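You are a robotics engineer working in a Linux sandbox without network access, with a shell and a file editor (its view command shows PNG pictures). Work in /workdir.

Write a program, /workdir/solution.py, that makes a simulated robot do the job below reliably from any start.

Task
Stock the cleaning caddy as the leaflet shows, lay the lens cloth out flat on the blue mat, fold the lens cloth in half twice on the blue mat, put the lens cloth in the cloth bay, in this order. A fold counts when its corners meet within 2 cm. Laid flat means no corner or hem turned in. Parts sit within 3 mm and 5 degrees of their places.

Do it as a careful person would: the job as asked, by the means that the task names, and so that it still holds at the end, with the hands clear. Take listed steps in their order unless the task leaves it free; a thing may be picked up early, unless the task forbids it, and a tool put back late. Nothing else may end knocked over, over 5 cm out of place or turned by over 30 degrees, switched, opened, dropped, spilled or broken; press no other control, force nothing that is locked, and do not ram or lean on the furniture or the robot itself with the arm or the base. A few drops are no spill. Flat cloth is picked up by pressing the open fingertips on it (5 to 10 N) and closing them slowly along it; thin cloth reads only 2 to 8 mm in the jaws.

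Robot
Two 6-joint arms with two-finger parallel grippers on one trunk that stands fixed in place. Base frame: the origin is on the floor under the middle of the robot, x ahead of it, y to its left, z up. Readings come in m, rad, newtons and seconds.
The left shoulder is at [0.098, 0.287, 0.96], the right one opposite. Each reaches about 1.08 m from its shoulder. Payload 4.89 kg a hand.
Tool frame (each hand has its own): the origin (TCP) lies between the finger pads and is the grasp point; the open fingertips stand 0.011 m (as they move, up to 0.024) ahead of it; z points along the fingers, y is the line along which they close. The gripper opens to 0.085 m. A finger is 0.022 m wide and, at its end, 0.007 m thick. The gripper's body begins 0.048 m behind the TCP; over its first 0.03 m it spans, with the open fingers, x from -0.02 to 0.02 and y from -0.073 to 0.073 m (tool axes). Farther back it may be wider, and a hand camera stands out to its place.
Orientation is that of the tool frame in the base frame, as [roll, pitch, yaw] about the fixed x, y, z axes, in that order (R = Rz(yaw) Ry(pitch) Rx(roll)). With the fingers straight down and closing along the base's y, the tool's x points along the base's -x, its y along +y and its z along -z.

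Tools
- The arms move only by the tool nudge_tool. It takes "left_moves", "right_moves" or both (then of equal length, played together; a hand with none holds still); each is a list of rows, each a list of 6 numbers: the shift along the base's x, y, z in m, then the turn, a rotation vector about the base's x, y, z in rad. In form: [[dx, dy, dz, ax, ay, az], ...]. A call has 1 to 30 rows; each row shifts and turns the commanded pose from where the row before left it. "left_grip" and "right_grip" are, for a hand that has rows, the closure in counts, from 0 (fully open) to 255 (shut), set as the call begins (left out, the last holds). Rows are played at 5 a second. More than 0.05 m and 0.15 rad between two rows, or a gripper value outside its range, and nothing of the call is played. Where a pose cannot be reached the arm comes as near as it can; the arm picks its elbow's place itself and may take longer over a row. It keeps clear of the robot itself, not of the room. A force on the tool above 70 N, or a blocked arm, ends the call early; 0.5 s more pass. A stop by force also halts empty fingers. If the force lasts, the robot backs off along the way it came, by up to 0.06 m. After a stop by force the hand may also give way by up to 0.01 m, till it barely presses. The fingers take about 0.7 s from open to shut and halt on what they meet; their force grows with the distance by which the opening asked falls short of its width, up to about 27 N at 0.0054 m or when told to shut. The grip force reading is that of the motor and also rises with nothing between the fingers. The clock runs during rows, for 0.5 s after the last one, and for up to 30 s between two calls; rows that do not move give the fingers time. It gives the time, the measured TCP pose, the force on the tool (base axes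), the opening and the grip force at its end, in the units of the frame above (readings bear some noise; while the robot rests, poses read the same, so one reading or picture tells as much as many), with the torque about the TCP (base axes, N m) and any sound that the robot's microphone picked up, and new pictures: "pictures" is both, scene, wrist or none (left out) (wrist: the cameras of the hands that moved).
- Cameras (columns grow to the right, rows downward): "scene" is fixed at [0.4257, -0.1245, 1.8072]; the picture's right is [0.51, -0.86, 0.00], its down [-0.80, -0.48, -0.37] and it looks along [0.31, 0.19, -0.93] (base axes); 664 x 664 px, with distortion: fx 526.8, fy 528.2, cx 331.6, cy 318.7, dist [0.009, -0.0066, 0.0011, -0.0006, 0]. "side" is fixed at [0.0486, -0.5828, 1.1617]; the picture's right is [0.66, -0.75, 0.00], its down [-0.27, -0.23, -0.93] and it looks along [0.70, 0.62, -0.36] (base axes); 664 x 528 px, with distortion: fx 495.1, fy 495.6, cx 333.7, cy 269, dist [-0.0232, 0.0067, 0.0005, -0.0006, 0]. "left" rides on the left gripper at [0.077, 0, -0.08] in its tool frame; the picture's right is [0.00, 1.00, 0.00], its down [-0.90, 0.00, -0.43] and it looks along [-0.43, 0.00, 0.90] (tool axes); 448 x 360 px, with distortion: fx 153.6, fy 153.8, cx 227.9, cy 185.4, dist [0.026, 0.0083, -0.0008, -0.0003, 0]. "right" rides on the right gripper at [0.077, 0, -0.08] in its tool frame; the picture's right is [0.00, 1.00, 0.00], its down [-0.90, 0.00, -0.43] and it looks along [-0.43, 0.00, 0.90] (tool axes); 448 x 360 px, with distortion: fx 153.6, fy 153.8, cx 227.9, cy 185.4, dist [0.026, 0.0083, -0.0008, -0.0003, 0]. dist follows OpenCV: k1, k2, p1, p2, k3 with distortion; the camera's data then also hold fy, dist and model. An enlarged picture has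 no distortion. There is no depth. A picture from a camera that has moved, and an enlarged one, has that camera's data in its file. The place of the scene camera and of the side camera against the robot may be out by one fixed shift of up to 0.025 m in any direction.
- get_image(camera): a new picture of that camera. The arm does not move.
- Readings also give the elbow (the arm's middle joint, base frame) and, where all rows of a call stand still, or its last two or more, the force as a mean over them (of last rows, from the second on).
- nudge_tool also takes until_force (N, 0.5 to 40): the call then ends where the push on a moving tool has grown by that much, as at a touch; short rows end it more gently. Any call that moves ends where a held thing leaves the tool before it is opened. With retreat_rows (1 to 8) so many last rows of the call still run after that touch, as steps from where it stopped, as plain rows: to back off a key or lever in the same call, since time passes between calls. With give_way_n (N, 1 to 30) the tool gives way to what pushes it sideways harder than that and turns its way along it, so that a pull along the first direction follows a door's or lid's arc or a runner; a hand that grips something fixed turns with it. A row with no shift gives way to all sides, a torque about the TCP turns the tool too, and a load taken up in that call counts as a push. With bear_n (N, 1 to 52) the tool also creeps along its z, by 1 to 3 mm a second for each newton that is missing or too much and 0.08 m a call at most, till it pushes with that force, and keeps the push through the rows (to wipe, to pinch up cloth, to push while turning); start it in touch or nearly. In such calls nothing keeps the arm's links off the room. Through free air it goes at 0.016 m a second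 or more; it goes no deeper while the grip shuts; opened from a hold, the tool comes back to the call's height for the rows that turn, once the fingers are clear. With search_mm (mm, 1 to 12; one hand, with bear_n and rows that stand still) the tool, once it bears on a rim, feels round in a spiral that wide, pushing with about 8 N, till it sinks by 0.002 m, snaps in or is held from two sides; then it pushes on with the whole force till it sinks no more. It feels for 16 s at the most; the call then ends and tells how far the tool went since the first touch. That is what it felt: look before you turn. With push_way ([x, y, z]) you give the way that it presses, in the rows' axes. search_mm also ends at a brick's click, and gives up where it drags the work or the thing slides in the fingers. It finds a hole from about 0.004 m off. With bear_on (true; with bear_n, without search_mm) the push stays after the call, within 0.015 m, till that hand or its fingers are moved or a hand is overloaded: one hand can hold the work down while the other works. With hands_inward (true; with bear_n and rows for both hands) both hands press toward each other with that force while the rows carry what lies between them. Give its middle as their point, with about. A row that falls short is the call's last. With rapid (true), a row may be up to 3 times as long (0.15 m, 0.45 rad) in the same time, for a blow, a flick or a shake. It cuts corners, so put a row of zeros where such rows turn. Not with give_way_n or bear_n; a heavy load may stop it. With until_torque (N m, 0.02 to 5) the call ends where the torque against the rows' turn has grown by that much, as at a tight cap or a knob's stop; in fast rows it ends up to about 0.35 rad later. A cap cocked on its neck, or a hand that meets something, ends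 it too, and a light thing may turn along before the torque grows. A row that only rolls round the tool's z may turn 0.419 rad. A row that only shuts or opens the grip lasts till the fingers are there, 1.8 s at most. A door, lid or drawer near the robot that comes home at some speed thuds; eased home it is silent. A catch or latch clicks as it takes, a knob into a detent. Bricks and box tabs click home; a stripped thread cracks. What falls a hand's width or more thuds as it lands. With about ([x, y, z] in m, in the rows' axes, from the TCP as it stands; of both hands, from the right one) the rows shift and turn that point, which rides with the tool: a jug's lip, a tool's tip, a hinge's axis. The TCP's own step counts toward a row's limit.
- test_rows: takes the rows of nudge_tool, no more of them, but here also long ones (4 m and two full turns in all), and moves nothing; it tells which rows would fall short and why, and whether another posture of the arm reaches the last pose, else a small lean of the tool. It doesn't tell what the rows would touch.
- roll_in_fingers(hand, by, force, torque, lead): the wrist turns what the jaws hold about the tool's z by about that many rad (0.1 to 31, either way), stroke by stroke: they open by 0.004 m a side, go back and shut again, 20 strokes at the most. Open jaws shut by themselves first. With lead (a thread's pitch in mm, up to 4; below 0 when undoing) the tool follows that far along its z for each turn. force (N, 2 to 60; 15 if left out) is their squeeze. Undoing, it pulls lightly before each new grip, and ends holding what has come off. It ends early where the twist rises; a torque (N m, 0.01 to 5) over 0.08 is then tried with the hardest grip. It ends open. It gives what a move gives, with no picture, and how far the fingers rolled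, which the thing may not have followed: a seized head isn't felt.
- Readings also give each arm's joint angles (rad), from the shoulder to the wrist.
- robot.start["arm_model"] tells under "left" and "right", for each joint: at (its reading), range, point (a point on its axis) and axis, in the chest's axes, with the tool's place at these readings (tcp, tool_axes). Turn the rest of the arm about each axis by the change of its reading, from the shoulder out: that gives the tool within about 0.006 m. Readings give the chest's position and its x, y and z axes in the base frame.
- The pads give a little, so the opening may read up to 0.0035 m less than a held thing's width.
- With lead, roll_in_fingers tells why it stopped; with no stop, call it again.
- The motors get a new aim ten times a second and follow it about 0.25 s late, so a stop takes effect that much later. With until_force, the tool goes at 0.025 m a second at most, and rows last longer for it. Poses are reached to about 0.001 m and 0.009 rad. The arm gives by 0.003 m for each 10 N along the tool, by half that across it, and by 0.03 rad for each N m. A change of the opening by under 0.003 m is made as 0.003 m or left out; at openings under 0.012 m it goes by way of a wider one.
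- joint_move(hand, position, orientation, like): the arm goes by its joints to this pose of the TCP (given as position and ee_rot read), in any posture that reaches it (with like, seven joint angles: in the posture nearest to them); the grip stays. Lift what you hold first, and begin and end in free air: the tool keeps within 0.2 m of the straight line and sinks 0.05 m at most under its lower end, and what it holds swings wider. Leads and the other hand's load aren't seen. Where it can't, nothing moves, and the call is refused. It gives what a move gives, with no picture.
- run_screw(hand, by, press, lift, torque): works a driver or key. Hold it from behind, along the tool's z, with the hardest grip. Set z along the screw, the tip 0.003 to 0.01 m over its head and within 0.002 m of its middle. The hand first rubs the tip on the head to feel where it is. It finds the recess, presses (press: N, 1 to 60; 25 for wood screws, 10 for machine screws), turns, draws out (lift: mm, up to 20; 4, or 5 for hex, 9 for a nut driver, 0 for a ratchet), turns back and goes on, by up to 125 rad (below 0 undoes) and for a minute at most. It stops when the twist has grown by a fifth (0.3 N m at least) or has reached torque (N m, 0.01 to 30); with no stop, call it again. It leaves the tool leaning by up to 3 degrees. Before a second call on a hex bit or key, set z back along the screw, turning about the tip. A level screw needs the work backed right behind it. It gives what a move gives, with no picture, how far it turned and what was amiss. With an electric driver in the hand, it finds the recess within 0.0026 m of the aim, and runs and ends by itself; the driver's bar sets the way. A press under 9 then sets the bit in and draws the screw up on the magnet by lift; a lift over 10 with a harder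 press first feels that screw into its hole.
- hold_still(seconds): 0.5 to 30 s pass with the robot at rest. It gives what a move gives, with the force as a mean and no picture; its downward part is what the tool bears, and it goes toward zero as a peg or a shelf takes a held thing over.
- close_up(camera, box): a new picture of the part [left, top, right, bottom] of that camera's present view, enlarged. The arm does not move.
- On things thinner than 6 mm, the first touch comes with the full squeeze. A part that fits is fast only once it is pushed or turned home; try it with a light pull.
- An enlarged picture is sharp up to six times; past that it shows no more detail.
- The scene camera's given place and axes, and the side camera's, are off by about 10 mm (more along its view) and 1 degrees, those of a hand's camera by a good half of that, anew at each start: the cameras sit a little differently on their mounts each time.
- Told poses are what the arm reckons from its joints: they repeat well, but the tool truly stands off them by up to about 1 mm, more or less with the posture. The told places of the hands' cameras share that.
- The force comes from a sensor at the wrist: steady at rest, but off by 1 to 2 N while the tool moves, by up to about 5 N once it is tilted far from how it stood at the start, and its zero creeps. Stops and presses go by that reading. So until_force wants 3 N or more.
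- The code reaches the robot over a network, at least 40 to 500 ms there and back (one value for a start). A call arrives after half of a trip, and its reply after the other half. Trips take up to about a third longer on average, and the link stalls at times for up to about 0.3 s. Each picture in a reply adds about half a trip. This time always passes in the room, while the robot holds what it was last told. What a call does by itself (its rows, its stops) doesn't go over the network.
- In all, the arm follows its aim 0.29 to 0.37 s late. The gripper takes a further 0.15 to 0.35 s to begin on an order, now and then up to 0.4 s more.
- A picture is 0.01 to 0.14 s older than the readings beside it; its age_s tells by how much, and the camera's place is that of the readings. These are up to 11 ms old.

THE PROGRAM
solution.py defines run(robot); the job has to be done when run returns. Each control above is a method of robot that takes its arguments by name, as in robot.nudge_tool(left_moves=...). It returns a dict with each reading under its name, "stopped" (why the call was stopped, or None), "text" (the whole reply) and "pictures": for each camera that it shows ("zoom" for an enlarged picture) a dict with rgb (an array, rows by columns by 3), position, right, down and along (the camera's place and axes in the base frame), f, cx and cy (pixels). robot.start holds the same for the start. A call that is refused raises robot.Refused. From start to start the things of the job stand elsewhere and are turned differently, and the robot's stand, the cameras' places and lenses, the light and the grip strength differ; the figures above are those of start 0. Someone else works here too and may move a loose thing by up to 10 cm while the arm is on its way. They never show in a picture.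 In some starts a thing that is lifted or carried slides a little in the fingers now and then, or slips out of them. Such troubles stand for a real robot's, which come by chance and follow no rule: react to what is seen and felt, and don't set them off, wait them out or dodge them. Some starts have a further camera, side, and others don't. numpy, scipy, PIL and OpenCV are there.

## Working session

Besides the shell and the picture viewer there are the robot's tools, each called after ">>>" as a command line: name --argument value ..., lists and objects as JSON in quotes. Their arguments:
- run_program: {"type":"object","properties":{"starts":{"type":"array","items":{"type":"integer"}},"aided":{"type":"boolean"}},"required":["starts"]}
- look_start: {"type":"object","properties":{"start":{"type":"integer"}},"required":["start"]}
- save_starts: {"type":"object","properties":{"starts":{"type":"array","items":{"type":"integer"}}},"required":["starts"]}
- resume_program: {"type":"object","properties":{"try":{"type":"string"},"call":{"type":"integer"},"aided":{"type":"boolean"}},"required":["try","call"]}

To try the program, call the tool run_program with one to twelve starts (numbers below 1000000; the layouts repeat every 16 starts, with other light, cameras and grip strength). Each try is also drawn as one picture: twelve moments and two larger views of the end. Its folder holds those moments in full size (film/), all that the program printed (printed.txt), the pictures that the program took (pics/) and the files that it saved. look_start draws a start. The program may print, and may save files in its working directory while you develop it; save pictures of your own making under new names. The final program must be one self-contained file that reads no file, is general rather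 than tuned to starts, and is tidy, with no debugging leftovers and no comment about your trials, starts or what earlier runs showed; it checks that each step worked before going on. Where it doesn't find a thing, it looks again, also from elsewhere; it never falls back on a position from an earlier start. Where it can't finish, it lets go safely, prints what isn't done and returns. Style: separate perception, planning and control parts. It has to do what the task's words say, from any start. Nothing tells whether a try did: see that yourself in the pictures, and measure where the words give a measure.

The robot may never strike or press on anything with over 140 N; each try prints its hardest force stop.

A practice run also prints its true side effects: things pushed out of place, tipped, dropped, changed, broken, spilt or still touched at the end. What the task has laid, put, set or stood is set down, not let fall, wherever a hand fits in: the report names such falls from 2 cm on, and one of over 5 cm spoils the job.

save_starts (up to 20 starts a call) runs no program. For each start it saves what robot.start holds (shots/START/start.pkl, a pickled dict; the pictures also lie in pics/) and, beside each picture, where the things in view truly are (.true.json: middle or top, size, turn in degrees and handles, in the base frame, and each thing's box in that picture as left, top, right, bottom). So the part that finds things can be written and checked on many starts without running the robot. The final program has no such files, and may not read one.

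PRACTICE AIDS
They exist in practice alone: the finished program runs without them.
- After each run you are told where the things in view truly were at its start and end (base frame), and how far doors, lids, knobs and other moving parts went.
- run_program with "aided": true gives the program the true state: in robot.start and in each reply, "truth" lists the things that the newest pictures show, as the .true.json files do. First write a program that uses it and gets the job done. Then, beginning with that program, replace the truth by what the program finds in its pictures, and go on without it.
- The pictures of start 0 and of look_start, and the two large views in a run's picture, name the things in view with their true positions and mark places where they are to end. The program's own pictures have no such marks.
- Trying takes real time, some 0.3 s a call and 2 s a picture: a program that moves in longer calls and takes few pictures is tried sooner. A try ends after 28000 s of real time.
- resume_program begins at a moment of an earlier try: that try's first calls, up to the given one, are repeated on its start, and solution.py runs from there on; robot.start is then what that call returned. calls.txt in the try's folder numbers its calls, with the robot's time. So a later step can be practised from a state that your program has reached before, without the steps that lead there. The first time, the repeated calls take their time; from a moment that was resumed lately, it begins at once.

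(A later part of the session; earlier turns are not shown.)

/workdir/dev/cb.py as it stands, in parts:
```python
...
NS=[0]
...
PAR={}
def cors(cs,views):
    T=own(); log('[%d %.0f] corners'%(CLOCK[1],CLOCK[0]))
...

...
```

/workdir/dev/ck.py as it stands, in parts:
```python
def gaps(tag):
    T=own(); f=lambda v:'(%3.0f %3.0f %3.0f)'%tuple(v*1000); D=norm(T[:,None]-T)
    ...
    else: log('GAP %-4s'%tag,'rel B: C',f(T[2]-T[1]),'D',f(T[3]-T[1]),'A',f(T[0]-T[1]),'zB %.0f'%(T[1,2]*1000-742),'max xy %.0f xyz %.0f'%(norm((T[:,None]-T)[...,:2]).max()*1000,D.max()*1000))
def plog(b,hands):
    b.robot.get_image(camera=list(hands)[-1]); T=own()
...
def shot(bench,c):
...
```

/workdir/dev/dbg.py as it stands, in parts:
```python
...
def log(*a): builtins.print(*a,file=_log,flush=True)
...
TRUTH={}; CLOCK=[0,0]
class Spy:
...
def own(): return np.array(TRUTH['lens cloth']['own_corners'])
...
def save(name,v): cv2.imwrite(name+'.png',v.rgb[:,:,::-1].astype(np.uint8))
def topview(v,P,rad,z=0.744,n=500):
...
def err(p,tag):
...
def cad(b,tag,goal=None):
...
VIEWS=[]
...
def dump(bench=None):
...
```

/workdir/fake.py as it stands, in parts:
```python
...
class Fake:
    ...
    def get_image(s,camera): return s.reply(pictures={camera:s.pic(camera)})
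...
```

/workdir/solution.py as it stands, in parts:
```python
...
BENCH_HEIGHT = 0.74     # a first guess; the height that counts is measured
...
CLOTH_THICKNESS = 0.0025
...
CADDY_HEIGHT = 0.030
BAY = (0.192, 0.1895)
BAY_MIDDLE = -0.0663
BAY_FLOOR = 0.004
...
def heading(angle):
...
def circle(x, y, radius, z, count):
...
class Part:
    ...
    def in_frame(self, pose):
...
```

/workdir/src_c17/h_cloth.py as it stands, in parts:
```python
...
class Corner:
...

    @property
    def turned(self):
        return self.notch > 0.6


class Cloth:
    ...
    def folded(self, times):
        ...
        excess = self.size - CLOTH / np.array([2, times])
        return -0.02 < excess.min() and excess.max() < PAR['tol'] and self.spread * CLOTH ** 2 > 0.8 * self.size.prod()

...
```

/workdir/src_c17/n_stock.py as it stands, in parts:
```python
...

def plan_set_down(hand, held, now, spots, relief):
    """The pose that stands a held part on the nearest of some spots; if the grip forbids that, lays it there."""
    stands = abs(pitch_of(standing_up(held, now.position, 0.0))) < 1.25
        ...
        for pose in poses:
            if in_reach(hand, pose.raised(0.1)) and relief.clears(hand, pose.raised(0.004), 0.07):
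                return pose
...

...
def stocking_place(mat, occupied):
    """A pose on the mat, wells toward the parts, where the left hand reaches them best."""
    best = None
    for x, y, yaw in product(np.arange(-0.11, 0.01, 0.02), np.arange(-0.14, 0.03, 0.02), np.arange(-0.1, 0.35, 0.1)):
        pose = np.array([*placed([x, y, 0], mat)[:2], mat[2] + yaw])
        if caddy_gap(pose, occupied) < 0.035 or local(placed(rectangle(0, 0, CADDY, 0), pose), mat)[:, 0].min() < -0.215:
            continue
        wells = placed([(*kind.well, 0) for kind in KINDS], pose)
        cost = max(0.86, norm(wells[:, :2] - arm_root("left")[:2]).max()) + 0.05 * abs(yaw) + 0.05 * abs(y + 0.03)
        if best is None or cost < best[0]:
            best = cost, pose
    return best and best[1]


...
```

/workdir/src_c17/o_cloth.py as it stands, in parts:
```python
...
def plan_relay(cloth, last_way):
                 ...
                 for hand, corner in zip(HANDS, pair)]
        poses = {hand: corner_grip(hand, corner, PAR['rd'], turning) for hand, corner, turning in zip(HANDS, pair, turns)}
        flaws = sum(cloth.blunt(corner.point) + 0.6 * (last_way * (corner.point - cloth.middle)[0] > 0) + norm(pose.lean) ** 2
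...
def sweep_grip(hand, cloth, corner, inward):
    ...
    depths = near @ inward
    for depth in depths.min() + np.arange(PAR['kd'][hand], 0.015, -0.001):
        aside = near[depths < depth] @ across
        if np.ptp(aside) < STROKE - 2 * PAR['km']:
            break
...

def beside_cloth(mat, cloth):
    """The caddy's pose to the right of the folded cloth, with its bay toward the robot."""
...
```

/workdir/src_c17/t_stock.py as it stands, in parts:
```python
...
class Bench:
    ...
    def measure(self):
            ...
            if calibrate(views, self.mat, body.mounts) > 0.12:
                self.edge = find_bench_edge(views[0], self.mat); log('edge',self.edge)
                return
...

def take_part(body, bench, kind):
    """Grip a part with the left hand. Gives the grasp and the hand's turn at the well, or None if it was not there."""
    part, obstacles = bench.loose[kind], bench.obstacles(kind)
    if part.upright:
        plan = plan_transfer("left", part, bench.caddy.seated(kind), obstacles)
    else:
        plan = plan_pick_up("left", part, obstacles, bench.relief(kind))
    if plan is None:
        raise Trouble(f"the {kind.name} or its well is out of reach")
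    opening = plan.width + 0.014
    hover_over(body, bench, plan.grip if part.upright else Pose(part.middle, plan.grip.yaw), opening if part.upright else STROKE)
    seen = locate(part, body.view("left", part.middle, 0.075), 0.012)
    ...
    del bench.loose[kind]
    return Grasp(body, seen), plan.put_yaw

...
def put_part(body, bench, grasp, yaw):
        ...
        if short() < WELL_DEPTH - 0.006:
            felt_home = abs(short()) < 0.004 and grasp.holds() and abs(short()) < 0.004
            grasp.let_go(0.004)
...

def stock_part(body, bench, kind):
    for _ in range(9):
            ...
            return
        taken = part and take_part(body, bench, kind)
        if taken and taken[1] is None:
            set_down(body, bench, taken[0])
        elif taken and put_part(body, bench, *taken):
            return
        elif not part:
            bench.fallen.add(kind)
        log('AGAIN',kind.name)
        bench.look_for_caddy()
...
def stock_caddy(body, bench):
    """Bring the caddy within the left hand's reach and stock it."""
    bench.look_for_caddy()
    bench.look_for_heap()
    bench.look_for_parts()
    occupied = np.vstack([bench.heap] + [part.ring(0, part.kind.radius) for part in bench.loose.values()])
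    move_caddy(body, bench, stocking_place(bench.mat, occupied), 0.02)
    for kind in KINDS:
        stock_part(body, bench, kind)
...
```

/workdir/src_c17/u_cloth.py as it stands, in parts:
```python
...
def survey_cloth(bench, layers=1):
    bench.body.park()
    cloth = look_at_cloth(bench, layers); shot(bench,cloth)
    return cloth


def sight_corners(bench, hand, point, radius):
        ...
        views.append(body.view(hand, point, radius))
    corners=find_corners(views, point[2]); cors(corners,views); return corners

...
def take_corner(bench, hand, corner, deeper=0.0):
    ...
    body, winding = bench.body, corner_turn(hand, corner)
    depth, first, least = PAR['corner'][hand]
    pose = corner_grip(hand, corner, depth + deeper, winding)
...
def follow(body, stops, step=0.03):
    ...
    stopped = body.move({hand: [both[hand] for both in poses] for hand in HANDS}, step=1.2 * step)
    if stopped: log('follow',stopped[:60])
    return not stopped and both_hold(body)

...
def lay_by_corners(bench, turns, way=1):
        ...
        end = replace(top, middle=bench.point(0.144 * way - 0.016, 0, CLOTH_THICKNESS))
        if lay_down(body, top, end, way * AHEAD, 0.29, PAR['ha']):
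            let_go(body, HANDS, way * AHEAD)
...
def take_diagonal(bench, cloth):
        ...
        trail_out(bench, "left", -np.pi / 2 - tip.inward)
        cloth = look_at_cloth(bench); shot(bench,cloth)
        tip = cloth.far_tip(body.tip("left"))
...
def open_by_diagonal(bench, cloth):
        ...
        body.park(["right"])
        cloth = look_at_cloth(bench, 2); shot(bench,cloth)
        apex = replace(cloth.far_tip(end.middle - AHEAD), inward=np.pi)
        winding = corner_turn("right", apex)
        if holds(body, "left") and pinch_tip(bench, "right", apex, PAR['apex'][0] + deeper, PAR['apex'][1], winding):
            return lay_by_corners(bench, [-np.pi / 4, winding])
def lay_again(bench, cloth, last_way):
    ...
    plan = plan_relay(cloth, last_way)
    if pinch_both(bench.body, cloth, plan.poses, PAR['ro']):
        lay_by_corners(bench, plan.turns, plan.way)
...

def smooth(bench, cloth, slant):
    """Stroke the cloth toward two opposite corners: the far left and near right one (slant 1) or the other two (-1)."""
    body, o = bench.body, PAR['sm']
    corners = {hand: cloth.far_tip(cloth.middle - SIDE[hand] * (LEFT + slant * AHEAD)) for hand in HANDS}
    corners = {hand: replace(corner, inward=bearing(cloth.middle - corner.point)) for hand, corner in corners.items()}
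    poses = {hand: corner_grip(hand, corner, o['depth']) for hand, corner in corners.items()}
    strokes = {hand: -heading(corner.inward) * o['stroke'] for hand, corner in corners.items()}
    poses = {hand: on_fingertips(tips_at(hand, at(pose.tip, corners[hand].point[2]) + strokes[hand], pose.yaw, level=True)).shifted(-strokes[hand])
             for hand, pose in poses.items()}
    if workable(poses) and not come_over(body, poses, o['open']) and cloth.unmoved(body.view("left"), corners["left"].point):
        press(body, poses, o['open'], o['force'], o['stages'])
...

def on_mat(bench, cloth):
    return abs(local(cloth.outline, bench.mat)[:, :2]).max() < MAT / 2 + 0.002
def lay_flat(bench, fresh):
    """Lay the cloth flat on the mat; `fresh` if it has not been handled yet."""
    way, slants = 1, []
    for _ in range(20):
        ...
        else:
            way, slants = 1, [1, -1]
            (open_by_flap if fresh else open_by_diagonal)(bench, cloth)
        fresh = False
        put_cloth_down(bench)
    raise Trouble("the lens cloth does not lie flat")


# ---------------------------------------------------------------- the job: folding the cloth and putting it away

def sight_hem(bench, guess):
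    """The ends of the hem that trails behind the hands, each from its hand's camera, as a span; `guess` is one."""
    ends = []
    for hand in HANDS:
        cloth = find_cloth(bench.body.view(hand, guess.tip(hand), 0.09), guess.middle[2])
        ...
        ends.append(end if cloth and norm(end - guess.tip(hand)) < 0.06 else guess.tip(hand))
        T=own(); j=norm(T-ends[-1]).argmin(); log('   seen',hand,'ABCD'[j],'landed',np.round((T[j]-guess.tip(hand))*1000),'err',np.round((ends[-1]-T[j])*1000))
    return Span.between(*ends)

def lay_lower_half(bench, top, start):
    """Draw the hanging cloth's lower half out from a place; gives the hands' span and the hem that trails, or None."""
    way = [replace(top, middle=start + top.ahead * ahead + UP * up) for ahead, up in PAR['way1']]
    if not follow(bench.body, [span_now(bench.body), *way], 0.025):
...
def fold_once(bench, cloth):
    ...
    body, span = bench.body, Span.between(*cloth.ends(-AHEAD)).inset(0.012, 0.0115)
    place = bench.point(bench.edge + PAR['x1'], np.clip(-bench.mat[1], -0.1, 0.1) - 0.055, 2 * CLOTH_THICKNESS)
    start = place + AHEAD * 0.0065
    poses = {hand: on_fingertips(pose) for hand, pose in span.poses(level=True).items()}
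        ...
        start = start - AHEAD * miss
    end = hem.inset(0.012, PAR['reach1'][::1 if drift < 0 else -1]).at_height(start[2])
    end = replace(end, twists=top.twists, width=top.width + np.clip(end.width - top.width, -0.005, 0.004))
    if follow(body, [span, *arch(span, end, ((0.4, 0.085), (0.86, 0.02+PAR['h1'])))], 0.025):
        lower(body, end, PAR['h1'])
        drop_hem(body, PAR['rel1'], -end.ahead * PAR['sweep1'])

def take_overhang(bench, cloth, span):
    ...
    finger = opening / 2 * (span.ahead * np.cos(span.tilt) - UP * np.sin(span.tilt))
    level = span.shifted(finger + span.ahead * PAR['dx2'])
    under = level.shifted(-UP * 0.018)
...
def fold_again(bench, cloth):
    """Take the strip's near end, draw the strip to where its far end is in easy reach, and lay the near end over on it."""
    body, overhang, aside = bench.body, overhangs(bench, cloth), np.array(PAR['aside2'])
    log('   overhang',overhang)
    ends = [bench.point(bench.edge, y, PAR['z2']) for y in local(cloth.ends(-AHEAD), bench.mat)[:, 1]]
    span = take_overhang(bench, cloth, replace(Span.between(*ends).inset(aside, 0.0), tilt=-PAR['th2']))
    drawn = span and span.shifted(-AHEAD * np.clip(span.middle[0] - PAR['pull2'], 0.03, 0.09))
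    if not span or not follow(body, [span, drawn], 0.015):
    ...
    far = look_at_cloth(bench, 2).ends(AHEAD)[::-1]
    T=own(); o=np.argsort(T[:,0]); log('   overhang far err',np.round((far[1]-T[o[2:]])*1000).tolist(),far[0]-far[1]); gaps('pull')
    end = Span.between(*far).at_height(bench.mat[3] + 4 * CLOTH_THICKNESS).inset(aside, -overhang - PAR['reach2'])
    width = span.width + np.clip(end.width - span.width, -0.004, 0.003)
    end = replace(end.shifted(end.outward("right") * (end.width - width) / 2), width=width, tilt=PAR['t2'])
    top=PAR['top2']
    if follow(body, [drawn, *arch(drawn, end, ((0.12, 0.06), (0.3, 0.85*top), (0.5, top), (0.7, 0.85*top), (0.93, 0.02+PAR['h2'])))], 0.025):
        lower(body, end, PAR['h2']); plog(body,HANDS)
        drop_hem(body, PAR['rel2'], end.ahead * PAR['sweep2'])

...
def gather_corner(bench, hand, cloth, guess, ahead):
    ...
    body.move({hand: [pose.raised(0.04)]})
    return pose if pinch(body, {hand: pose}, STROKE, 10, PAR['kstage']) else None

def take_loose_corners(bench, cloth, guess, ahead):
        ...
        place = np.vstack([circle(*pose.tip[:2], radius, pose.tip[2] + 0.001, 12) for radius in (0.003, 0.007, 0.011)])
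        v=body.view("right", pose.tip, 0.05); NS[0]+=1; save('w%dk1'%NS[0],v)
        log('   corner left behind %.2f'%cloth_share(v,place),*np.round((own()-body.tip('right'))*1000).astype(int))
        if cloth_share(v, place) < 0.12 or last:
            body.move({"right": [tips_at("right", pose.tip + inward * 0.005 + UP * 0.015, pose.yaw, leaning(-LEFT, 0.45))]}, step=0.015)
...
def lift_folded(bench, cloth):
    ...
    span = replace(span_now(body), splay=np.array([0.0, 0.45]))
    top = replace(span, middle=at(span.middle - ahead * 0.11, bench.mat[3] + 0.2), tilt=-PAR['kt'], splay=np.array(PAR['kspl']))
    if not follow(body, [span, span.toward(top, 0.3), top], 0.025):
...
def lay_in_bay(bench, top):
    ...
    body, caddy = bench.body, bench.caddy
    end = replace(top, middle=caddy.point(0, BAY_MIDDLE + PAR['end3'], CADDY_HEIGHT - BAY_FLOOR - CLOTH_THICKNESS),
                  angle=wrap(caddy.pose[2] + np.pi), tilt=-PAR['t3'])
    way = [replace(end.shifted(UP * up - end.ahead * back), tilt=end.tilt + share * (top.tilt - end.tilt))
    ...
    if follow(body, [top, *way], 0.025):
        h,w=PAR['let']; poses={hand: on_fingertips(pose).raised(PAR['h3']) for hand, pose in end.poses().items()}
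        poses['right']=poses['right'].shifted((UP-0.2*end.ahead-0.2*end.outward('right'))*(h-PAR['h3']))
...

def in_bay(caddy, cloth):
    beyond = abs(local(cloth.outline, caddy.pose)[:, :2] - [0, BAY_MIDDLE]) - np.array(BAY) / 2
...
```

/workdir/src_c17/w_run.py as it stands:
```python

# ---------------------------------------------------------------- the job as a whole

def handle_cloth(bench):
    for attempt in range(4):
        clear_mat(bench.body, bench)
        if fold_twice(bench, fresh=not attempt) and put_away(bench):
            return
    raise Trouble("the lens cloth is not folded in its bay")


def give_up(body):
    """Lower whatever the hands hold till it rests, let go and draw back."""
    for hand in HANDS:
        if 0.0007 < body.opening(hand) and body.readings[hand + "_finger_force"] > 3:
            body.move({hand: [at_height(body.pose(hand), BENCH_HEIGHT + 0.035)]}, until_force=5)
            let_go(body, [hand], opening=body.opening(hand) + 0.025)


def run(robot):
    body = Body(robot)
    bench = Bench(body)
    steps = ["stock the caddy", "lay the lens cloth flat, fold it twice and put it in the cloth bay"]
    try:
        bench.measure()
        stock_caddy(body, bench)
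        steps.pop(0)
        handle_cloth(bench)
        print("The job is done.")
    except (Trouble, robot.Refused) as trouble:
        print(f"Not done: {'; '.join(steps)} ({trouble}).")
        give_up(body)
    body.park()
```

```bash
cd /workdir && cat > /tmp/edit1.py <<'EOF'
import re
def sub(path, pairs):
    s=open(path).read()
    for a,b in pairs:
        assert s.count(a)==1,(path,a,s.count(a))
        s=s.replace(a,b)
    s=''.join(l for l in s.splitlines(True) if not re.match(r'\s*(log|err|cad|plog|cors|gaps|wpic)\(',l))
    open(path,'w').write(s)

sub('src/h_cloth.py',[
("PAR['tol']","0.026"),
('''    @property
    def flat(self):
        return self.spread > 0.915 and self.square
''','''    @property
    def flat(self):
        return self.spread > 0.89 and self.square
'''),
])
sub('src/o_cloth.py',[
("PAR['rd']","0.019"),("PAR['kd'][hand]","0.032"),("2 * PAR['km']","0.012"),
('''def beside_cloth(mat, cloth):''','''def plan_smoothing(cloth, slant):
    """The hands' poses on two opposite corners and their strokes outward: far left and near right (slant 1), or the others (-1)."""
    tips = {hand: cloth.far_tip(cloth.middle - SIDE[hand] * (LEFT + slant * AHEAD)).point for hand in HANDS}
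    length = np.clip((np.sqrt(2) * CLOTH + 0.004 - norm(tips["left"] - tips["right"])) / 2, 0.004, 0.018)
    poses, strokes = {}, {}
    for hand, tip in tips.items():
        strokes[hand] = unit(tip - cloth.middle) * length
        pose = corner_grip(hand, Corner(tip, bearing(-strokes[hand])), 0.05)
        poses[hand] = on_fingertips(tips_at(hand, at(pose.tip, tip[2]) + strokes[hand], pose.yaw, level=True)).shifted(-strokes[hand])
    return poses, strokes


def far_corner(cloth, hand, z):
    """The corner of the folded cloth's far end on a hand's side."""
    ends = dict(zip(HANDS, cloth.ends(AHEAD)[::-1]))
    span = Span.between(*ends.values())
    return Corner(at(ends[hand], z), bearing(-span.ahead - span.outward(hand)))


def beside_cloth(mat, cloth):'''),
])
sub('src/n_stock.py',[
('''def plan_set_down(hand, held, now, spots, relief):
    """The pose that stands a held part on the nearest of some spots; if the grip forbids that, lays it there."""''',
'''def can_stand_up(hand, part, relief):
    plan = plan_pick_up(hand, part, [], relief)
    return plan is not None and abs(pitch_of(plan.grip)) > 0.5


def plan_set_down(hand, held, now, spots, relief):
    """The pose that stands a held part on the nearest of some spots; if the grip forbids that, lays it for a better grip."""'''),
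('''            if in_reach(hand, pose.raised(0.1)) and relief.clears(hand, pose.raised(0.004), 0.07):''',
'''            if (in_reach(hand, pose.raised(0.1)) and relief.clears(hand, pose.raised(0.004), 0.07)
                    and (stands or can_stand_up(hand, held.carried(pose), relief))):'''),
('''    """A pose on the mat, wells toward the parts, where the left hand reaches them best."""
    best = None
    for x, y, yaw in product(np.arange(-0.11, 0.01, 0.02), np.arange(-0.14, 0.03, 0.02), np.arange(-0.1, 0.35, 0.1)):
        pose = np.array([*placed([x, y, 0], mat)[:2], mat[2] + yaw])
        if caddy_gap(pose, occupied) < 0.035 or local(placed(rectangle(0, 0, CADDY, 0), pose), mat)[:, 0].min() < -0.215:
            continue
        wells = placed([(*kind.well, 0) for kind in KINDS], pose)
        cost = max(0.86, norm(wells[:, :2] - arm_root("left")[:2]).max()) + 0.05 * abs(yaw) + 0.05 * abs(y + 0.03)
        if best is None or cost < best[0]:
            best = cost, pose
    return best and best[1]
''','''    """A pose on the mat, wells toward the parts and clear of them, where the left hand reaches the wells best."""
    places = []
    for x, y, yaw in product(np.arange(-0.11, 0.01, 0.02), np.arange(-0.22, 0.03, 0.02), np.arange(-0.1, 0.35, 0.1)):
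        pose = np.array([*placed([x, y, 0], mat)[:2], mat[2] + yaw])
        overhang = -0.215 - local(placed(rectangle(0, 0, CADDY, 0), pose), mat)[:, 0].min()
        reach = norm(placed([(*kind.well, 0) for kind in KINDS], pose)[:, :2] - arm_root("left")[:2]).max()
        places.append((max(0.86, reach) + 0.05 * (abs(yaw) + abs(y + 0.03))
                       + 30 * max(0.0, overhang, 0.035 - caddy_gap(pose, occupied)), pose))
    return min(places, key=lambda place: place[0])[1]
'''),
])
sub('src/t_stock.py',[
("; log('edge',self.edge)",""),
('''def take_part(body, bench, kind):
    """Grip a part with the left hand. Gives the grasp and the hand's turn at the well, or None if it was not there."""
    part, obstacles = bench.loose[kind], bench.obstacles(kind)
    if part.upright:
        plan = plan_transfer("left", part, bench.caddy.seated(kind), obstacles)
    else:
        plan = plan_pick_up("left", part, obstacles, bench.relief(kind))
    if plan is None:
        raise Trouble(f"the {kind.name} or its well is out of reach")
    opening = plan.width + 0.014
''','''def plan_take(bench, part):
    obstacles = bench.obstacles(part.kind)
    if part.upright:
        return plan_transfer("left", part, bench.caddy.seated(part.kind), obstacles)
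    return plan_pick_up("left", part, obstacles, bench.relief(part.kind))


def take_part(body, bench, part, plan):
    """Grip a part with the left hand. Gives the grasp, or None if the part was not there."""
    kind, opening = part.kind, plan.width + 0.014
'''),
("return Grasp(body, seen), plan.put_yaw","return Grasp(body, seen)"),
("felt_home = abs(short()) < 0.004 and grasp.holds() and abs(short()) < 0.004","felt_home = abs(short()) < 0.004"),
('''        taken = part and take_part(body, bench, kind)
        if taken and taken[1] is None:
            set_down(body, bench, taken[0])
        elif taken and put_part(body, bench, *taken):
            return
        elif not part:
            bench.fallen.add(kind)
''','''        plan = part and plan_take(bench, part)
        grasp = plan and take_part(body, bench, part, plan)
        if not part:
            bench.fallen.add(kind)
        elif not plan:
            fetch_caddy(body, bench, 0.01)
        elif grasp and plan.put_yaw is None:
            set_down(body, bench, grasp)
        elif grasp and put_part(body, bench, grasp, plan.put_yaw):
            return
'''),
('''def stock_part(body, bench, kind):''','''def fetch_caddy(body, bench, slack):
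    """Bring the caddy's wells within the left hand's reach."""
    parts = [points for part in bench.loose.values() if caddy_gap(bench.caddy.pose, part.middle[None]) > 0 for _, points in part.pieces()]
    body.park()
    move_caddy(body, bench, stocking_place(bench.mat, np.vstack([bench.heap, placed(LEAFLET, bench.mat), *parts])), slack)


def stock_part(body, bench, kind):'''),
('''    """Bring the caddy within the left hand's reach and stock it."""
''',''),
('''    occupied = np.vstack([bench.heap] + [part.ring(0, part.kind.radius) for part in bench.loose.values()])
    move_caddy(body, bench, stocking_place(bench.mat, occupied), 0.02)
''','''    fetch_caddy(body, bench, 0.02)
'''),
])
sub('src/u_cloth.py',[
('''    cloth = look_at_cloth(bench, layers); shot(bench,cloth)
    return cloth
''','''    return look_at_cloth(bench, layers)
'''),
("corners=find_corners(views, point[2]); cors(corners,views); return corners","return find_corners(views, point[2])"),
("PAR['corner'][hand]",'(0.019, 0.003, 0.0016) if hand == "left" else (0.016, 0.006, 0.0012)'),
("    if stopped: log('follow',stopped[:60])\n",""),
("PAR['ha']","0.004"),
("cloth = look_at_cloth(bench); shot(bench,cloth)","cloth = look_at_cloth(bench)"),
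("cloth = look_at_cloth(bench, 2); shot(bench,cloth)","cloth = look_at_cloth(bench, 2)"),
("PAR['apex'][0] + deeper, PAR['apex'][1]","0.05 + deeper, 0.05"),
("PAR['ro']","0.05"),
("PAR['way1']","LOWER_HALF"),
("        T=own(); j=norm(T-ends[-1]).argmin(); log('   seen',hand,'ABCD'[j],'landed',np.round((T[j]-guess.tip(hand))*1000),'err',np.round((ends[-1]-T[j])*1000))\n",""),
("bench.edge + PAR['x1'], np.clip(-bench.mat[1], -0.1, 0.1)","bench.edge + 0.1295, np.clip(-bench.mat[1], -0.08, 0.08)"),
("AHEAD * 0.0065","AHEAD * 0.0095"),
("PAR['reach1'][::1 if drift < 0 else -1]","(0.012, 0.028) if drift < 0 else (0.028, 0.012)"),
("(0.86, 0.02+PAR['h1'])","(0.86, 0.03)"),
("lower(body, end, PAR['h1'])","lower(body, end, 0.01)"),
("drop_hem(body, PAR['rel1'], -end.ahead * PAR['sweep1'])","drop_hem(body, 0.05, -end.ahead * 0.02)"),
("finger + span.ahead * PAR['dx2']","finger - span.ahead * 0.002"),
("np.array(PAR['aside2'])","0.015"),
("bench.point(bench.edge, y, PAR['z2'])","bench.point(bench.edge, y)"),
("tilt=-PAR['th2']","tilt=-1.0"),
("PAR['pull2']","0.558"),
("    T=own(); o=np.argsort(T[:,0]); log('   overhang far err',np.round((far[1]-T[o[2:]])*1000).tolist(),far[0]-far[1]); gaps('pull')\n",""),
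("PAR['reach2']","0.015"),("PAR['t2']","0.5"),
("    top=PAR['top2']\n",""),
("(0.3, 0.85*top), (0.5, top), (0.7, 0.85*top), (0.93, 0.02+PAR['h2'])","(0.3, 0.095), (0.5, 0.112), (0.7, 0.095), (0.93, 0.026)"),
("lower(body, end, PAR['h2']); plog(body,HANDS)","lower(body, end, 0.006)"),
("drop_hem(body, PAR['rel2'], end.ahead * PAR['sweep2'])","drop_hem(body, 0.05, end.ahead * 0.02)"),
("PAR['kstage']","(0.055, 0.03)"),
('''        v=body.view("right", pose.tip, 0.05); NS[0]+=1; save('w%dk1'%NS[0],v)\n''',""),
("if cloth_share(v, place) < 0.12 or last:",'if last or cloth_share(body.view("right", pose.tip, 0.05), place) < 0.12:'),
("tilt=-PAR['kt'], splay=np.array(PAR['kspl'])","tilt=-0.3, splay=np.array([0.2, 0.2])"),
("PAR['end3']","0.055"),("tilt=-PAR['t3']","tilt=-0.1"),
])
s=open('src/u_cloth.py').read()
a=s.index("def smooth(bench"); b=s.index("def on_mat(")
s=s[:a]+'''def smooth(bench, cloth, slant):
    """Spread the fingers on two opposite corners of the cloth and stroke outward, which draws its puckers out."""
    body, (poses, strokes) = bench.body, plan_smoothing(cloth, slant)
    if workable(poses) and not come_over(body, poses, 0.02) and cloth.unmoved(body.view("left"), poses["left"].tip):
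        press(body, poses, 0.02, 9, (0.038, 0.055))
        body.shift(strokes, 4, bear_n=5, push_way=DOWN)
        body.shift(dict.fromkeys(HANDS, UP * 0.03), 3)


'''+s[b:]
a=s.index("    way, slants = 1, []"); b=s.index("        fresh = False")
s=s[:a]+'''    way, slants = 1, [1, -1]
    for _ in range(24):
        cloth = survey_cloth(bench)
        if cloth.flat and on_mat(bench, cloth) and (cloth.spread > 0.935 or not slants):
            return cloth
        if cloth.spread > 0.8 and on_mat(bench, cloth) and slants:
            smooth(bench, cloth, slants.pop())
        elif cloth.spread > 0.65:
            way, slants = lay_again(bench, cloth, way), [1, -1]
        else:
            way, slants = 1, [1, -1]
            (open_by_flap if fresh else open_by_diagonal)(bench, cloth)
'''+s[b:]
a=s.index("        h,w=PAR['let']"); b=s.index("def in_bay(")
s=s[:a]+'''        lower(body, end, 0.007)
        drop_hem(body, 0.038)


'''+s[b:]
s=s.replace('''def sight_hem(bench, guess):''','''LOWER_HALF = (  # the hands' way, ahead and up, from the place where the hanging cloth's hem is to land
    (-0.08, 0.296), (-0.07, 0.266), (-0.06, 0.236), (0.06, 0.175), (0.18, 0.15), (0.19, 0.08), (0.15, 0.1))


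def sight_hem(bench, guess):''')
open('src/u_cloth.py','w').write(s)
EOF
python3 /tmp/edit1.py && grep -n "PAR\|log(\|own()\|TRUTH\|CLOCK\|shot(\|; " src/*.py | grep -v '"""' | grep -v "np.log(" ; sed -n '/^def fold_twice/,$p' src/u_cloth.py
```

```text
src/b_things.py:14:BENCH_HEIGHT = 0.74     # a first guess; the height that counts is measured
src/b_things.py:37:    length: float = 0.0     # of a box, along its own y; the radii are then half its thickness
src/d_view.py:122:    `sense` weighs red, green and blue so that the outline's inner side counts more; without it any step counts.
src/d_view.py:163:    `motions` are rows of a shift and a turn about `middle`; each is searched within its reach.
src/f_parts.py:209:    `part` is as it stood in the first view. Gives it in the tool frame; the score tells how well its place is known.
src/w_run.py:32:        print(f"Not done: {'; '.join(steps)} ({trouble}).")
def fold_twice(bench, fresh):
    """Lay the cloth flat and fold it; tells whether that worked. A fold that did not get going is tried again."""
    cloth = lay_flat(bench, fresh)
    for _ in range(5):
        if cloth.spread > 0.89 and cloth.square:
            fold_once(bench, cloth)
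        elif cloth.folded(1) and overhangs(bench, cloth).min() > 0.003:
            fold_again(bench, cloth)
        else:
            break
        put_cloth_down(bench)
        cloth = survey_cloth(bench, 2)
    return bool(cloth.folded(2) and on_mat(bench, cloth))


def gather_corner(bench, hand, cloth, guess, ahead):
    """Sweep all layers of a far corner of the folded cloth together between the wide open jaws; gives the grip, or None."""
    body, inward = bench.body, -unit(ahead + SIDE[hand] * np.cross(UP, ahead))
    if come_over(body, {hand: sweep_grip(hand, cloth, guess, inward)}, STROKE, 0.05):
        return None
    cloth = find_cloth(body.view(hand, guess + inward * 0.02, 0.09), guess[2] + 2 * CLOTH_THICKNESS)
    corner = cloth and at(cloth.corner_near(guess, ahead, SIDE[hand] * np.cross(UP, ahead)), guess[2])
    if not cloth or norm(corner - guess) > 0.045:
        return None
    pose = sweep_grip(hand, cloth, corner, inward)
    body.move({hand: [pose.raised(0.04)]})
    return pose if pinch(body, {hand: pose}, STROKE, 10, (0.055, 0.03)) else None


def take_loose_corners(bench, cloth, guess, ahead):
    """The right hand takes all four corners of the folded cloth; if it sees one left lying, it takes them anew."""
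    body = bench.body
    for last in (False, False, True):
        pose = gather_corner(bench, "right", cloth, guess, ahead)
        if not pose:
            return False
        inward = heading(pose.yaw)
        body.move({"right": [pose.shifted(inward * 0.03 + UP * 0.035)]}, step=0.015, rest=2)
        place = np.vstack([circle(*pose.tip[:2], radius, pose.tip[2] + 0.001, 12) for radius in (0.003, 0.007, 0.011)])
        if last or cloth_share(body.view("right", pose.tip, 0.05), place) < 0.12:
            body.move({"right": [tips_at("right", pose.tip + inward * 0.005 + UP * 0.015, pose.yaw, leaning(-LEFT, 0.45))]}, step=0.015)
            return holds(body, "right")
        body.move({"right": [pose.raised(0.004)]}, step=0.015, rest=1)
        let_go(body, ["right"], opening=0.05)


def lift_folded(bench, cloth):
    """Take the folded cloth by its far corners, the loose ones first, and lift it till it hangs; gives the span, or None."""
    body = bench.body
    right, left = (at(end, bench.mat[3]) for end in cloth.ends(AHEAD))
    ahead = Span.between(left, right).ahead
    if not take_loose_corners(bench, cloth, right, ahead):
        return None
    if not any(gather_corner(bench, "left", cloth, left, ahead) for _ in range(2)) or not both_hold(body):
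        let_go(body, HANDS)
        return None
    span = replace(span_now(body), splay=np.array([0.0, 0.45]))
    top = replace(span, middle=at(span.middle - ahead * 0.11, bench.mat[3] + 0.2), tilt=-0.3, splay=np.array([0.2, 0.2]))
    if not follow(body, [span, span.toward(top, 0.3), top], 0.025):
        return None
    return top


def lay_in_bay(bench, top):
    """Lower the hanging cloth's crease into the bay at its end wall and lay the cloth toward the wells."""
    body, caddy = bench.body, bench.caddy
    end = replace(top, middle=caddy.point(0, BAY_MIDDLE + 0.055, CADDY_HEIGHT - BAY_FLOOR - CLOTH_THICKNESS),
                  angle=wrap(caddy.pose[2] + np.pi), tilt=-0.1)
    way = [replace(end.shifted(UP * up - end.ahead * back), tilt=end.tilt + share * (top.tilt - end.tilt))
           for back, up, share in ((0.11, 0.2, 1), (0.11, 0.15, 1), (0.13, 0.125, 1), (0.105, 0.095, 0.9), (0.035, 0.035, 0.3), (0.003, 0.015, 0))]
    if follow(body, [top, *way], 0.025):
        lower(body, end, 0.007)
        drop_hem(body, 0.038)


def in_bay(caddy, cloth):
    beyond = abs(local(cloth.outline, caddy.pose)[:, :2] - [0, BAY_MIDDLE]) - np.array(BAY) / 2
    return beyond.max() < 0.008


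def put_away(bench):
    """Draw the caddy beside the folded cloth, where both hands reach its bay, and lay the cloth in; tells whether it is in."""
    body = bench.body
    for _ in range(4):
        cloth = survey_cloth(bench, 2)
        bench.look_for_caddy()
        if not cloth.folded(2) or in_bay(bench.caddy, cloth):
            return in_bay(bench.caddy, cloth)
        goal = beside_cloth(bench.mat, cloth)
        if not bench.caddy_at(goal, 0.018):
            move_caddy(body, bench, goal, 0.018)
            cloth = survey_cloth(bench, 2)
        top = lift_folded(bench, cloth)
        if top:
            lay_in_bay(bench, top)
        put_cloth_down(bench)
    return in_bay(bench.caddy, survey_cloth(bench, 2))
```

```bash
cd /workdir && cat > /tmp/edit2.py <<'EOF'
s=open('src/u_cloth.py').read()
a=s.index("def fold_twice("); b=s.index("def gather_corner(")
s=s[:a]+'''def flatten(bench, corner, depth, openings):
    """Press down the ridge that a pinch has left at a corner, with the right hand, spreading its fingers through some openings."""
    body, pose = bench.body, corner_grip("right", corner, depth)
    if (hand_clearance(pose, openings[-1], bench.obstacles()) > 0.003
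            and not come_over(body, {"right": pose.shifted(heading(corner.inward) * 0.02)}, openings[0], 0.045)):
        body.move({"right": [pose.raised(0.018)]}, step=0.02)
        press(body, {"right": pose}, openings[0], 8.5, openings[1:])
        body.shift({"right": UP * 0.05}, 4)


def pat_corners(bench, cloth, z):
    flatten(bench, far_corner(cloth, "right", z), 0.03, (0.0, 0.015))


def fold_twice(bench, cloth):
    """Fold the flat cloth twice; tells whether that worked. A fold that did not get going is tried again."""
    for _ in range(5):
        if cloth.flat:
            fold_once(bench, cloth)
        elif cloth.folded(1) and overhangs(bench, cloth).min() > 0:
            print("The lens cloth is folded once.")
            pat_corners(bench, cloth, bench.mat[3] + 3 * CLOTH_THICKNESS)
            bench.body.park()
            fold_again(bench, cloth)
        else:
            break
        put_cloth_down(bench)
        cloth = survey_cloth(bench, 2)
    if not cloth.folded(2) or not on_mat(bench, cloth):
        return False
    print("The lens cloth is folded twice.")
    pat_corners(bench, cloth, bench.mat[3] + 5 * CLOTH_THICKNESS)
    return True


'''+s[b:]
a=s.index("def in_bay(")
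s=s[:a]+'''def in_bay(caddy, cloth):
    """Whether the cloth lies in the bay, still of the size that two folds give it."""
    return bay_room(caddy, cloth.outline).min() > -0.008 and abs(cloth.size - CLOTH / 2).max() < 0.035


def tidy_in_bay(bench, cloth):
    """Smooth the two corners by which the cloth was carried."""
    z = bench.caddy.top - CADDY_HEIGHT + BAY_FLOOR + 5 * CLOTH_THICKNESS
    for hand in HANDS:
        flatten(bench, far_corner(cloth, hand, z), 0.055, (0.03, 0.045, 0.06))
    pat_corners(bench, survey_cloth(bench, 3), z)


def put_away(bench):
    """Draw the caddy beside the folded cloth, where both hands reach its bay, and lay the cloth in; tells whether it is in."""
    body = bench.body
    for _ in range(5):
        cloth = survey_cloth(bench, 3)
        bench.look_for_caddy()
        if in_bay(bench.caddy, cloth):
            tidy_in_bay(bench, cloth)
            return in_bay(bench.caddy, survey_cloth(bench, 3))
        if not cloth.folded(2) or caddy_gap(bench.caddy.pose, cloth.outline) < 0:
            return False
        goal = beside_cloth(bench.mat, cloth)
        if not bench.caddy_at(goal, 0.018):
            move_caddy(body, bench, goal, 0.018)
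            cloth = survey_cloth(bench, 2)
        top = lift_folded(bench, cloth)
        if top:
            lay_in_bay(bench, top)
        put_cloth_down(bench)
    return False


def fetch_cloth(bench):
    """If the cloth lies on the caddy, pinch it and lay it on the mat."""
    for _ in range(3):
        cloth = survey_cloth(bench)
        bench.look_for_caddy()
        if caddy_gap(bench.caddy.pose, cloth.outline) > 0:
            return
        poses = {"right": tips_at("right", level_spot(cloth, bench.caddy), 0.0, level=True)}
        if not come_over(bench.body, poses, 0.045, 0.06) and pinch(bench.body, poses, 0.045, 9):
            put_cloth_down(bench)
'''
open('src/u_cloth.py','w').write(s)
s=open('src/o_cloth.py').read()
s=s.rstrip('\n')+'''


def bay_room(caddy, points):
    """How far each point lies inside the walls of the caddy's bay."""
    return (np.array(BAY) / 2 - abs(local(points, caddy.pose)[:, :2] - [0, BAY_MIDDLE])).min(axis=1)


def level_spot(cloth, caddy):
    """A point well inside the cloth and well clear of the caddy's walls, in the bay or beside the caddy."""
    spots = np.vstack([cloth.middle + share * (cloth.outline[::10] - cloth.middle) for share in (0.1, 0.4, 0.6, 0.8)])
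    room = np.maximum(bay_room(caddy, spots), [caddy_gap(caddy.pose, spot[None]) for spot in spots])
    inside = norm(spots[:, None] - cloth.outline).min(axis=1)
    return spots[(2 * np.minimum(room, 0.05) + np.minimum(inside, 0.03)).argmax()]

'''
open('src/o_cloth.py','w').write(s)
open('src/w_run.py','w').write('''

# ---------------------------------------------------------------- the job as a whole

def handle_cloth(bench):
    """Lay the cloth flat, fold it and put it away; if that goes wrong, begin with it anew."""
    for attempt in range(4):
        clear_mat(bench.body, bench)
        cloth = lay_flat(bench, fresh=not attempt)
        print("The lens cloth lies flat.")
        if fold_twice(bench, cloth) and put_away(bench):
            return
        fetch_cloth(bench)
    raise Trouble("the lens cloth does not stay folded")


def give_up(body):
    """Lower whatever the hands hold till it rests, let go and draw back."""
    for hand in HANDS:
        if body.opening(hand) > 0.0007 and body.readings[hand + "_finger_force"] > 3:
            body.move({hand: [at_height(body.pose(hand), BENCH_HEIGHT + 0.035)]}, until_force=5)
            let_go(body, [hand], opening=body.opening(hand) + 0.025)


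def run(robot):
    body = Body(robot)
    bench = Bench(body)
    open_steps = ["stock the caddy", "lay the lens cloth flat, fold it twice and put it in the cloth bay"]
    try:
        bench.measure()
        stock_caddy(body, bench)
        open_steps.pop(0)
        print("The caddy is stocked.")
        handle_cloth(bench)
        print("The lens cloth lies in the cloth bay; the job is done.")
    except Exception as trouble:
        print(f"Not done: {'; '.join(open_steps)} ({trouble}).")
        give_up(body)
    body.park()
''')
EOF
python3 /tmp/edit2.py
cat > dev/wrap.py <<'EOF'

import traceback
BENCH=[None]; DEPTH=[0]
def safe(f,*a):
    try: f(*a)
    except Exception as e: log('   (log failed %r)'%e)
def traced(name,after=None,owner=None,quiet=False):
    f=getattr(owner,name) if owner else globals()[name]
    def g(*a,**k):
        if not quiet: log('[%d %.0f]'%(CLOCK[1],CLOCK[0]),' '*DEPTH[0]+'>',name,*[x.name for x in a if isinstance(x,Kind)])
        DEPTH[0]+=1
        try: r=f(*a,**k)
        except Exception as e:
            if not getattr(e,'seen',0): e.seen=1; log('EXC',traceback.format_exc() if not isinstance(e,Trouble) else e)
            raise
        finally: DEPTH[0]-=1
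        if after: safe(after,r,*a)
        return r
    if owner: setattr(owner,name,g)
    else: globals()[name]=g
def near(b,hands,tag):
    b.robot.get_image(camera=list(hands)[-1]) if TRUTH else 0
    log('   '+tag,[b.opening(h) for h in hands],*(['ABCD'[j]+h[0]+str(np.round((own()[j]-b.tip(h))*1000).astype(int)) for h in hands for j in range(4) if norm(own()[j]-b.tip(h))<0.06] if TRUTH else []))
def shot(c,bench,*a):
    v=VIEWS[-1][2]; T=own() if TRUTH else []; NS[0]+=1
    tag='r1' if c.spread>0.7 else 'f1' if c.folded(1) else 'x' if c.size[1]>0.21 or c.size[0]<0.11 else 'f2' if caddy_gap(bench.caddy.pose,c.middle[None])>0 else 'bay'
    log('[%d %.0f]'%(CLOCK[1],CLOCK[0]),'t%d'%NS[0],tag,'spread %.3f'%c.spread,'open',TRUTH and TRUTH['lens cloth'].get('lies_open'),'chords',np.array([norm(s[0]-s[-1]) for s in c.sides]).round(3),'size',c.size.round(3),'flat',c.flat,'room %.3f'%bay_room(bench.caddy,c.outline).min() if tag=='bay' else '')
    if tag not in('x','r1') and TRUTH: gaps(tag)
    M=c.middle; r=0.24 if tag in('r1','x') else 0.18 if tag=='f1' else 0.11; im=topview(v,M,r).copy()
    for j,k in enumerate(T): cv2.circle(im,(int((M[1]+r-k[1])*250/r),int((M[0]+r-k[0])*250/r)),4,((255,0,0),(0,160,0),(0,0,0),(255,0,255))[j],1)
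    cv2.imwrite('t%d%s.png'%(NS[0],tag),im[:,:,::-1])
for n in 'move_caddy stock_part set_down put_down_here open_by_flap open_by_diagonal lay_again smooth fold_once fold_again lift_folded lay_in_bay tidy_in_bay fetch_cloth trail_out lay_by_corners handle_cloth stock_caddy give_up take_corner'.split(): traced(n)
traced('look_at_cloth',shot,quiet=True)
traced('flatten',lambda r,bench,*a:log('   tip z %.1f lean %.2f'%((bench.body.tip('right')[2]-0.05-bench.mat[3])*1000,norm(bench.body.pose('right').lean))))
traced('lift_pinch',lambda r,b,h:near(b,h,'PINCH %s'%r),quiet=True)
traced('take_part',lambda r,*a:r or log('   not taken'),quiet=True)
traced('put_part',lambda r,b,bench,g,y:(r or log('   not put'),TRUTH and err(bench.caddy.seated(g.kind),'seated')),quiet=True)
traced('holds',lambda r,g:(not r or norm(g.held.middle-g.part.in_frame(g.first_view.hand).middle)>0) and log('   held',r,'%.2f'%g.held.score,(g.held.middle-g.part.in_frame(g.first_view.hand).middle).round(3)),Grasp,True)
traced('look_for_caddy',lambda r,bench:(BENCH.__setitem__(0,bench),TRUTH and cad(bench,'')),Bench,True)
traced('look_for_parts',lambda r,bench:TRUTH and [err(p,'found') for p in bench.loose.values() if p.score<0.6 or not p.upright],Bench)
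traced('unmoved',lambda r,*a:r or log('   MOVED'),Cloth,True)
traced('follow',lambda r,b,*a:r or log('   follow failed',[b.opening(h) for h in HANDS]),quiet=True)
traced('come_over',lambda r,*a:r and log('   come_over',r),quiet=True)
traced('sight_corners',lambda r,*a:TRUTH and cors(r,None),quiet=True)
traced('overhangs',lambda r,*a:log('   overhang',r),quiet=True)
traced('sight_hem',lambda r,bench,g:log('   hem off',(r.middle-g.middle).round(3),'width %.3f'%r.width),quiet=True)
traced('hand_clearance',lambda r,p,o,obs:DEPTH[0] and BENCH[0] and len(BENCH[0].stocked)==7 and r<0.012 and log('   clearance %.3f'%r),quiet=True)
_run=run
def run(robot):
    try: _run(Spy(robot))
    finally:
        log('END',CLOCK); dump(BENCH[0])
EOF
python3 - <<'EOF'
import re
ck=open('/workdir/dev/ck.py').read()
a=ck.index('def gaps'); b=ck.index('def plog')
cb=open('/workdir/dev/cb.py').read()
open('/workdir/dev/cz.py','w').write('NS=[0]\n'+ck[a:b]+cb[cb.index('def cors'):])
EOF
./build.sh dev/dbg.py dev/cz.py dev/wrap.py && cd /tmp/dry_start1 && python3 -c "exec(open('/workdir/solution.py').read())" && sed -n '/^def lay_flat/,/^def flatten/p' /workdir/src/u_cloth.py
```

```text
def lay_flat(bench, fresh):
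    """Lay the cloth flat on the mat; `fresh` if it has not been handled yet."""
    way, slants = 1, [1, -1]
    for _ in range(24):
        cloth = survey_cloth(bench)
        if cloth.flat and on_mat(bench, cloth) and (cloth.spread > 0.935 or not slants):
            return cloth
        if cloth.spread > 0.8 and on_mat(bench, cloth) and slants:
            smooth(bench, cloth, slants.pop())
        elif cloth.spread > 0.65:
            way, slants = lay_again(bench, cloth, way), [1, -1]
        else:
            way, slants = 1, [1, -1]
            (open_by_flap if fresh else open_by_diagonal)(bench, cloth)
        fresh = False
        put_cloth_down(bench)
    raise Trouble("the lens cloth does not lie flat")


# ---------------------------------------------------------------- the job: folding the cloth and putting it away

LOWER_HALF = (  # the hands' way, ahead and up, from the place where the hanging cloth's hem is to land
    (-0.08, 0.296), (-0.07, 0.266), (-0.06, 0.236), (0.06, 0.175), (0.18, 0.15), (0.19, 0.08), (0.15, 0.1))


def sight_hem(bench, guess):
    """The ends of the hem that trails behind the hands, each from its hand's camera, as a span; `guess` is one."""
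    ends = []
    for hand in HANDS:
        cloth = find_cloth(bench.body.view(hand, guess.tip(hand), 0.09), guess.middle[2])
        end = cloth and cloth.corner_near(guess.tip(hand), -guess.ahead, guess.outward(hand))
        ends.append(end if cloth and norm(end - guess.tip(hand)) < 0.06 else guess.tip(hand))
    return Span.between(*ends)


def lay_lower_half(bench, top, start):
    """Draw the hanging cloth's lower half out from a place; gives the hands' span and the hem that trails, or None."""
    way = [replace(top, middle=start + top.ahead * ahead + UP * up) for ahead, up in LOWER_HALF]
    if not follow(bench.body, [span_now(bench.body), *way], 0.025):
        return None
    bench.body.stay(HANDS, 1)
    return way[-1], sight_hem(bench, replace(top, middle=start - top.ahead * 0.022 - UP * CLOTH_THICKNESS, width=top.width + 0.024))


def fold_once(bench, cloth):
    """Hang the cloth by its near hem, lay its lower half on the mat and bring the hem back over it.

    That way the pinched hem is not turned over. The strip ends with its crease to the left and its near end a
    little over the bench's edge. The weave makes the cloth trail to one side, and the corner on the other side
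    of the pinched hem stand out farther.
    """
    body, span = bench.body, Span.between(*cloth.ends(-AHEAD)).inset(0.012, 0.0115)
    place = bench.point(bench.edge + 0.1295, np.clip(-bench.mat[1], -0.08, 0.08) - 0.055, 2 * CLOTH_THICKNESS)
    start = place + AHEAD * 0.0095
    poses = {hand: on_fingertips(pose) for hand, pose in span.poses(level=True).items()}
    top = pinch_both(body, cloth, poses, 0.045) and hang(body, span, start - LEFT * 0.08 + UP * 0.296, np.pi + bench.mat[2])
    for _ in range(3):
        laid = top and lay_lower_half(bench, top, start)
        if not laid:
            return
        span, hem = laid
        drift, miss = (hem.middle - start) @ AHEAD, (hem.middle - place) @ AHEAD
        if abs(miss) < 0.0055:
            break
        start = start - AHEAD * miss
    end = hem.inset(0.012, (0.012, 0.028) if drift < 0 else (0.028, 0.012)).at_height(start[2])
    end = replace(end, twists=top.twists, width=top.width + np.clip(end.width - top.width, -0.005, 0.004))
    if follow(body, [span, *arch(span, end, ((0.4, 0.085), (0.86, 0.03)))], 0.025):
        lower(body, end, 0.01)
        drop_hem(body, 0.05, -end.ahead * 0.02)


def take_overhang(bench, cloth, span):
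    """Take both layers by their faces where they stand over the bench's edge, with a finger from below."""
    body, opening = bench.body, 0.04
    finger = opening / 2 * (span.ahead * np.cos(span.tilt) - UP * np.sin(span.tilt))
    level = span.shifted(finger - span.ahead * 0.002)
    under = level.shifted(-UP * 0.018)
    before = under.shifted(-span.ahead * 0.045).poses()
    if come_over(body, before, opening, 0.04) or not cloth.unmoved(body.view("left"), span.tip("left") + span.ahead * 0.07):
        return None
    if body.move({hand: [before[hand], under.poses()[hand], level.poses()[hand]] for hand in HANDS}, step=0.015, rest=1):
        return None
    body.jaws(dict.fromkeys(HANDS, opening / 2))
    body.jaws(dict.fromkeys(HANDS, 0.0))
    return level.shifted(UP * 0.02) if lift_pinch(body, HANDS) else None


def overhangs(bench, cloth):
    return bench.edge - local(cloth.ends(-AHEAD), bench.mat)[:, 0]


def fold_again(bench, cloth):
    """Take the strip's near end, draw the strip to where its far end is in easy reach, and lay the near end over on it."""
    body, overhang, aside = bench.body, overhangs(bench, cloth), 0.015
    ends = [bench.point(bench.edge, y) for y in local(cloth.ends(-AHEAD), bench.mat)[:, 1]]
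    span = take_overhang(bench, cloth, replace(Span.between(*ends).inset(aside, 0.0), tilt=-1.0))
    drawn = span and span.shifted(-AHEAD * np.clip(span.middle[0] - 0.558, 0.03, 0.09))
    if not span or not follow(body, [span, drawn], 0.015):
        return
    body.stay(HANDS, 1)
    far = look_at_cloth(bench, 2).ends(AHEAD)[::-1]
    end = Span.between(*far).at_height(bench.mat[3] + 4 * CLOTH_THICKNESS).inset(aside, -overhang - 0.015)
    width = span.width + np.clip(end.width - span.width, -0.004, 0.003)
    end = replace(end.shifted(end.outward("right") * (end.width - width) / 2), width=width, tilt=0.5)
    if follow(body, [drawn, *arch(drawn, end, ((0.12, 0.06), (0.3, 0.095), (0.5, 0.112), (0.7, 0.095), (0.93, 0.026)))], 0.025):
        lower(body, end, 0.006)
        drop_hem(body, 0.05, end.ahead * 0.02)


def flatten(bench, corner, depth, openings):
```

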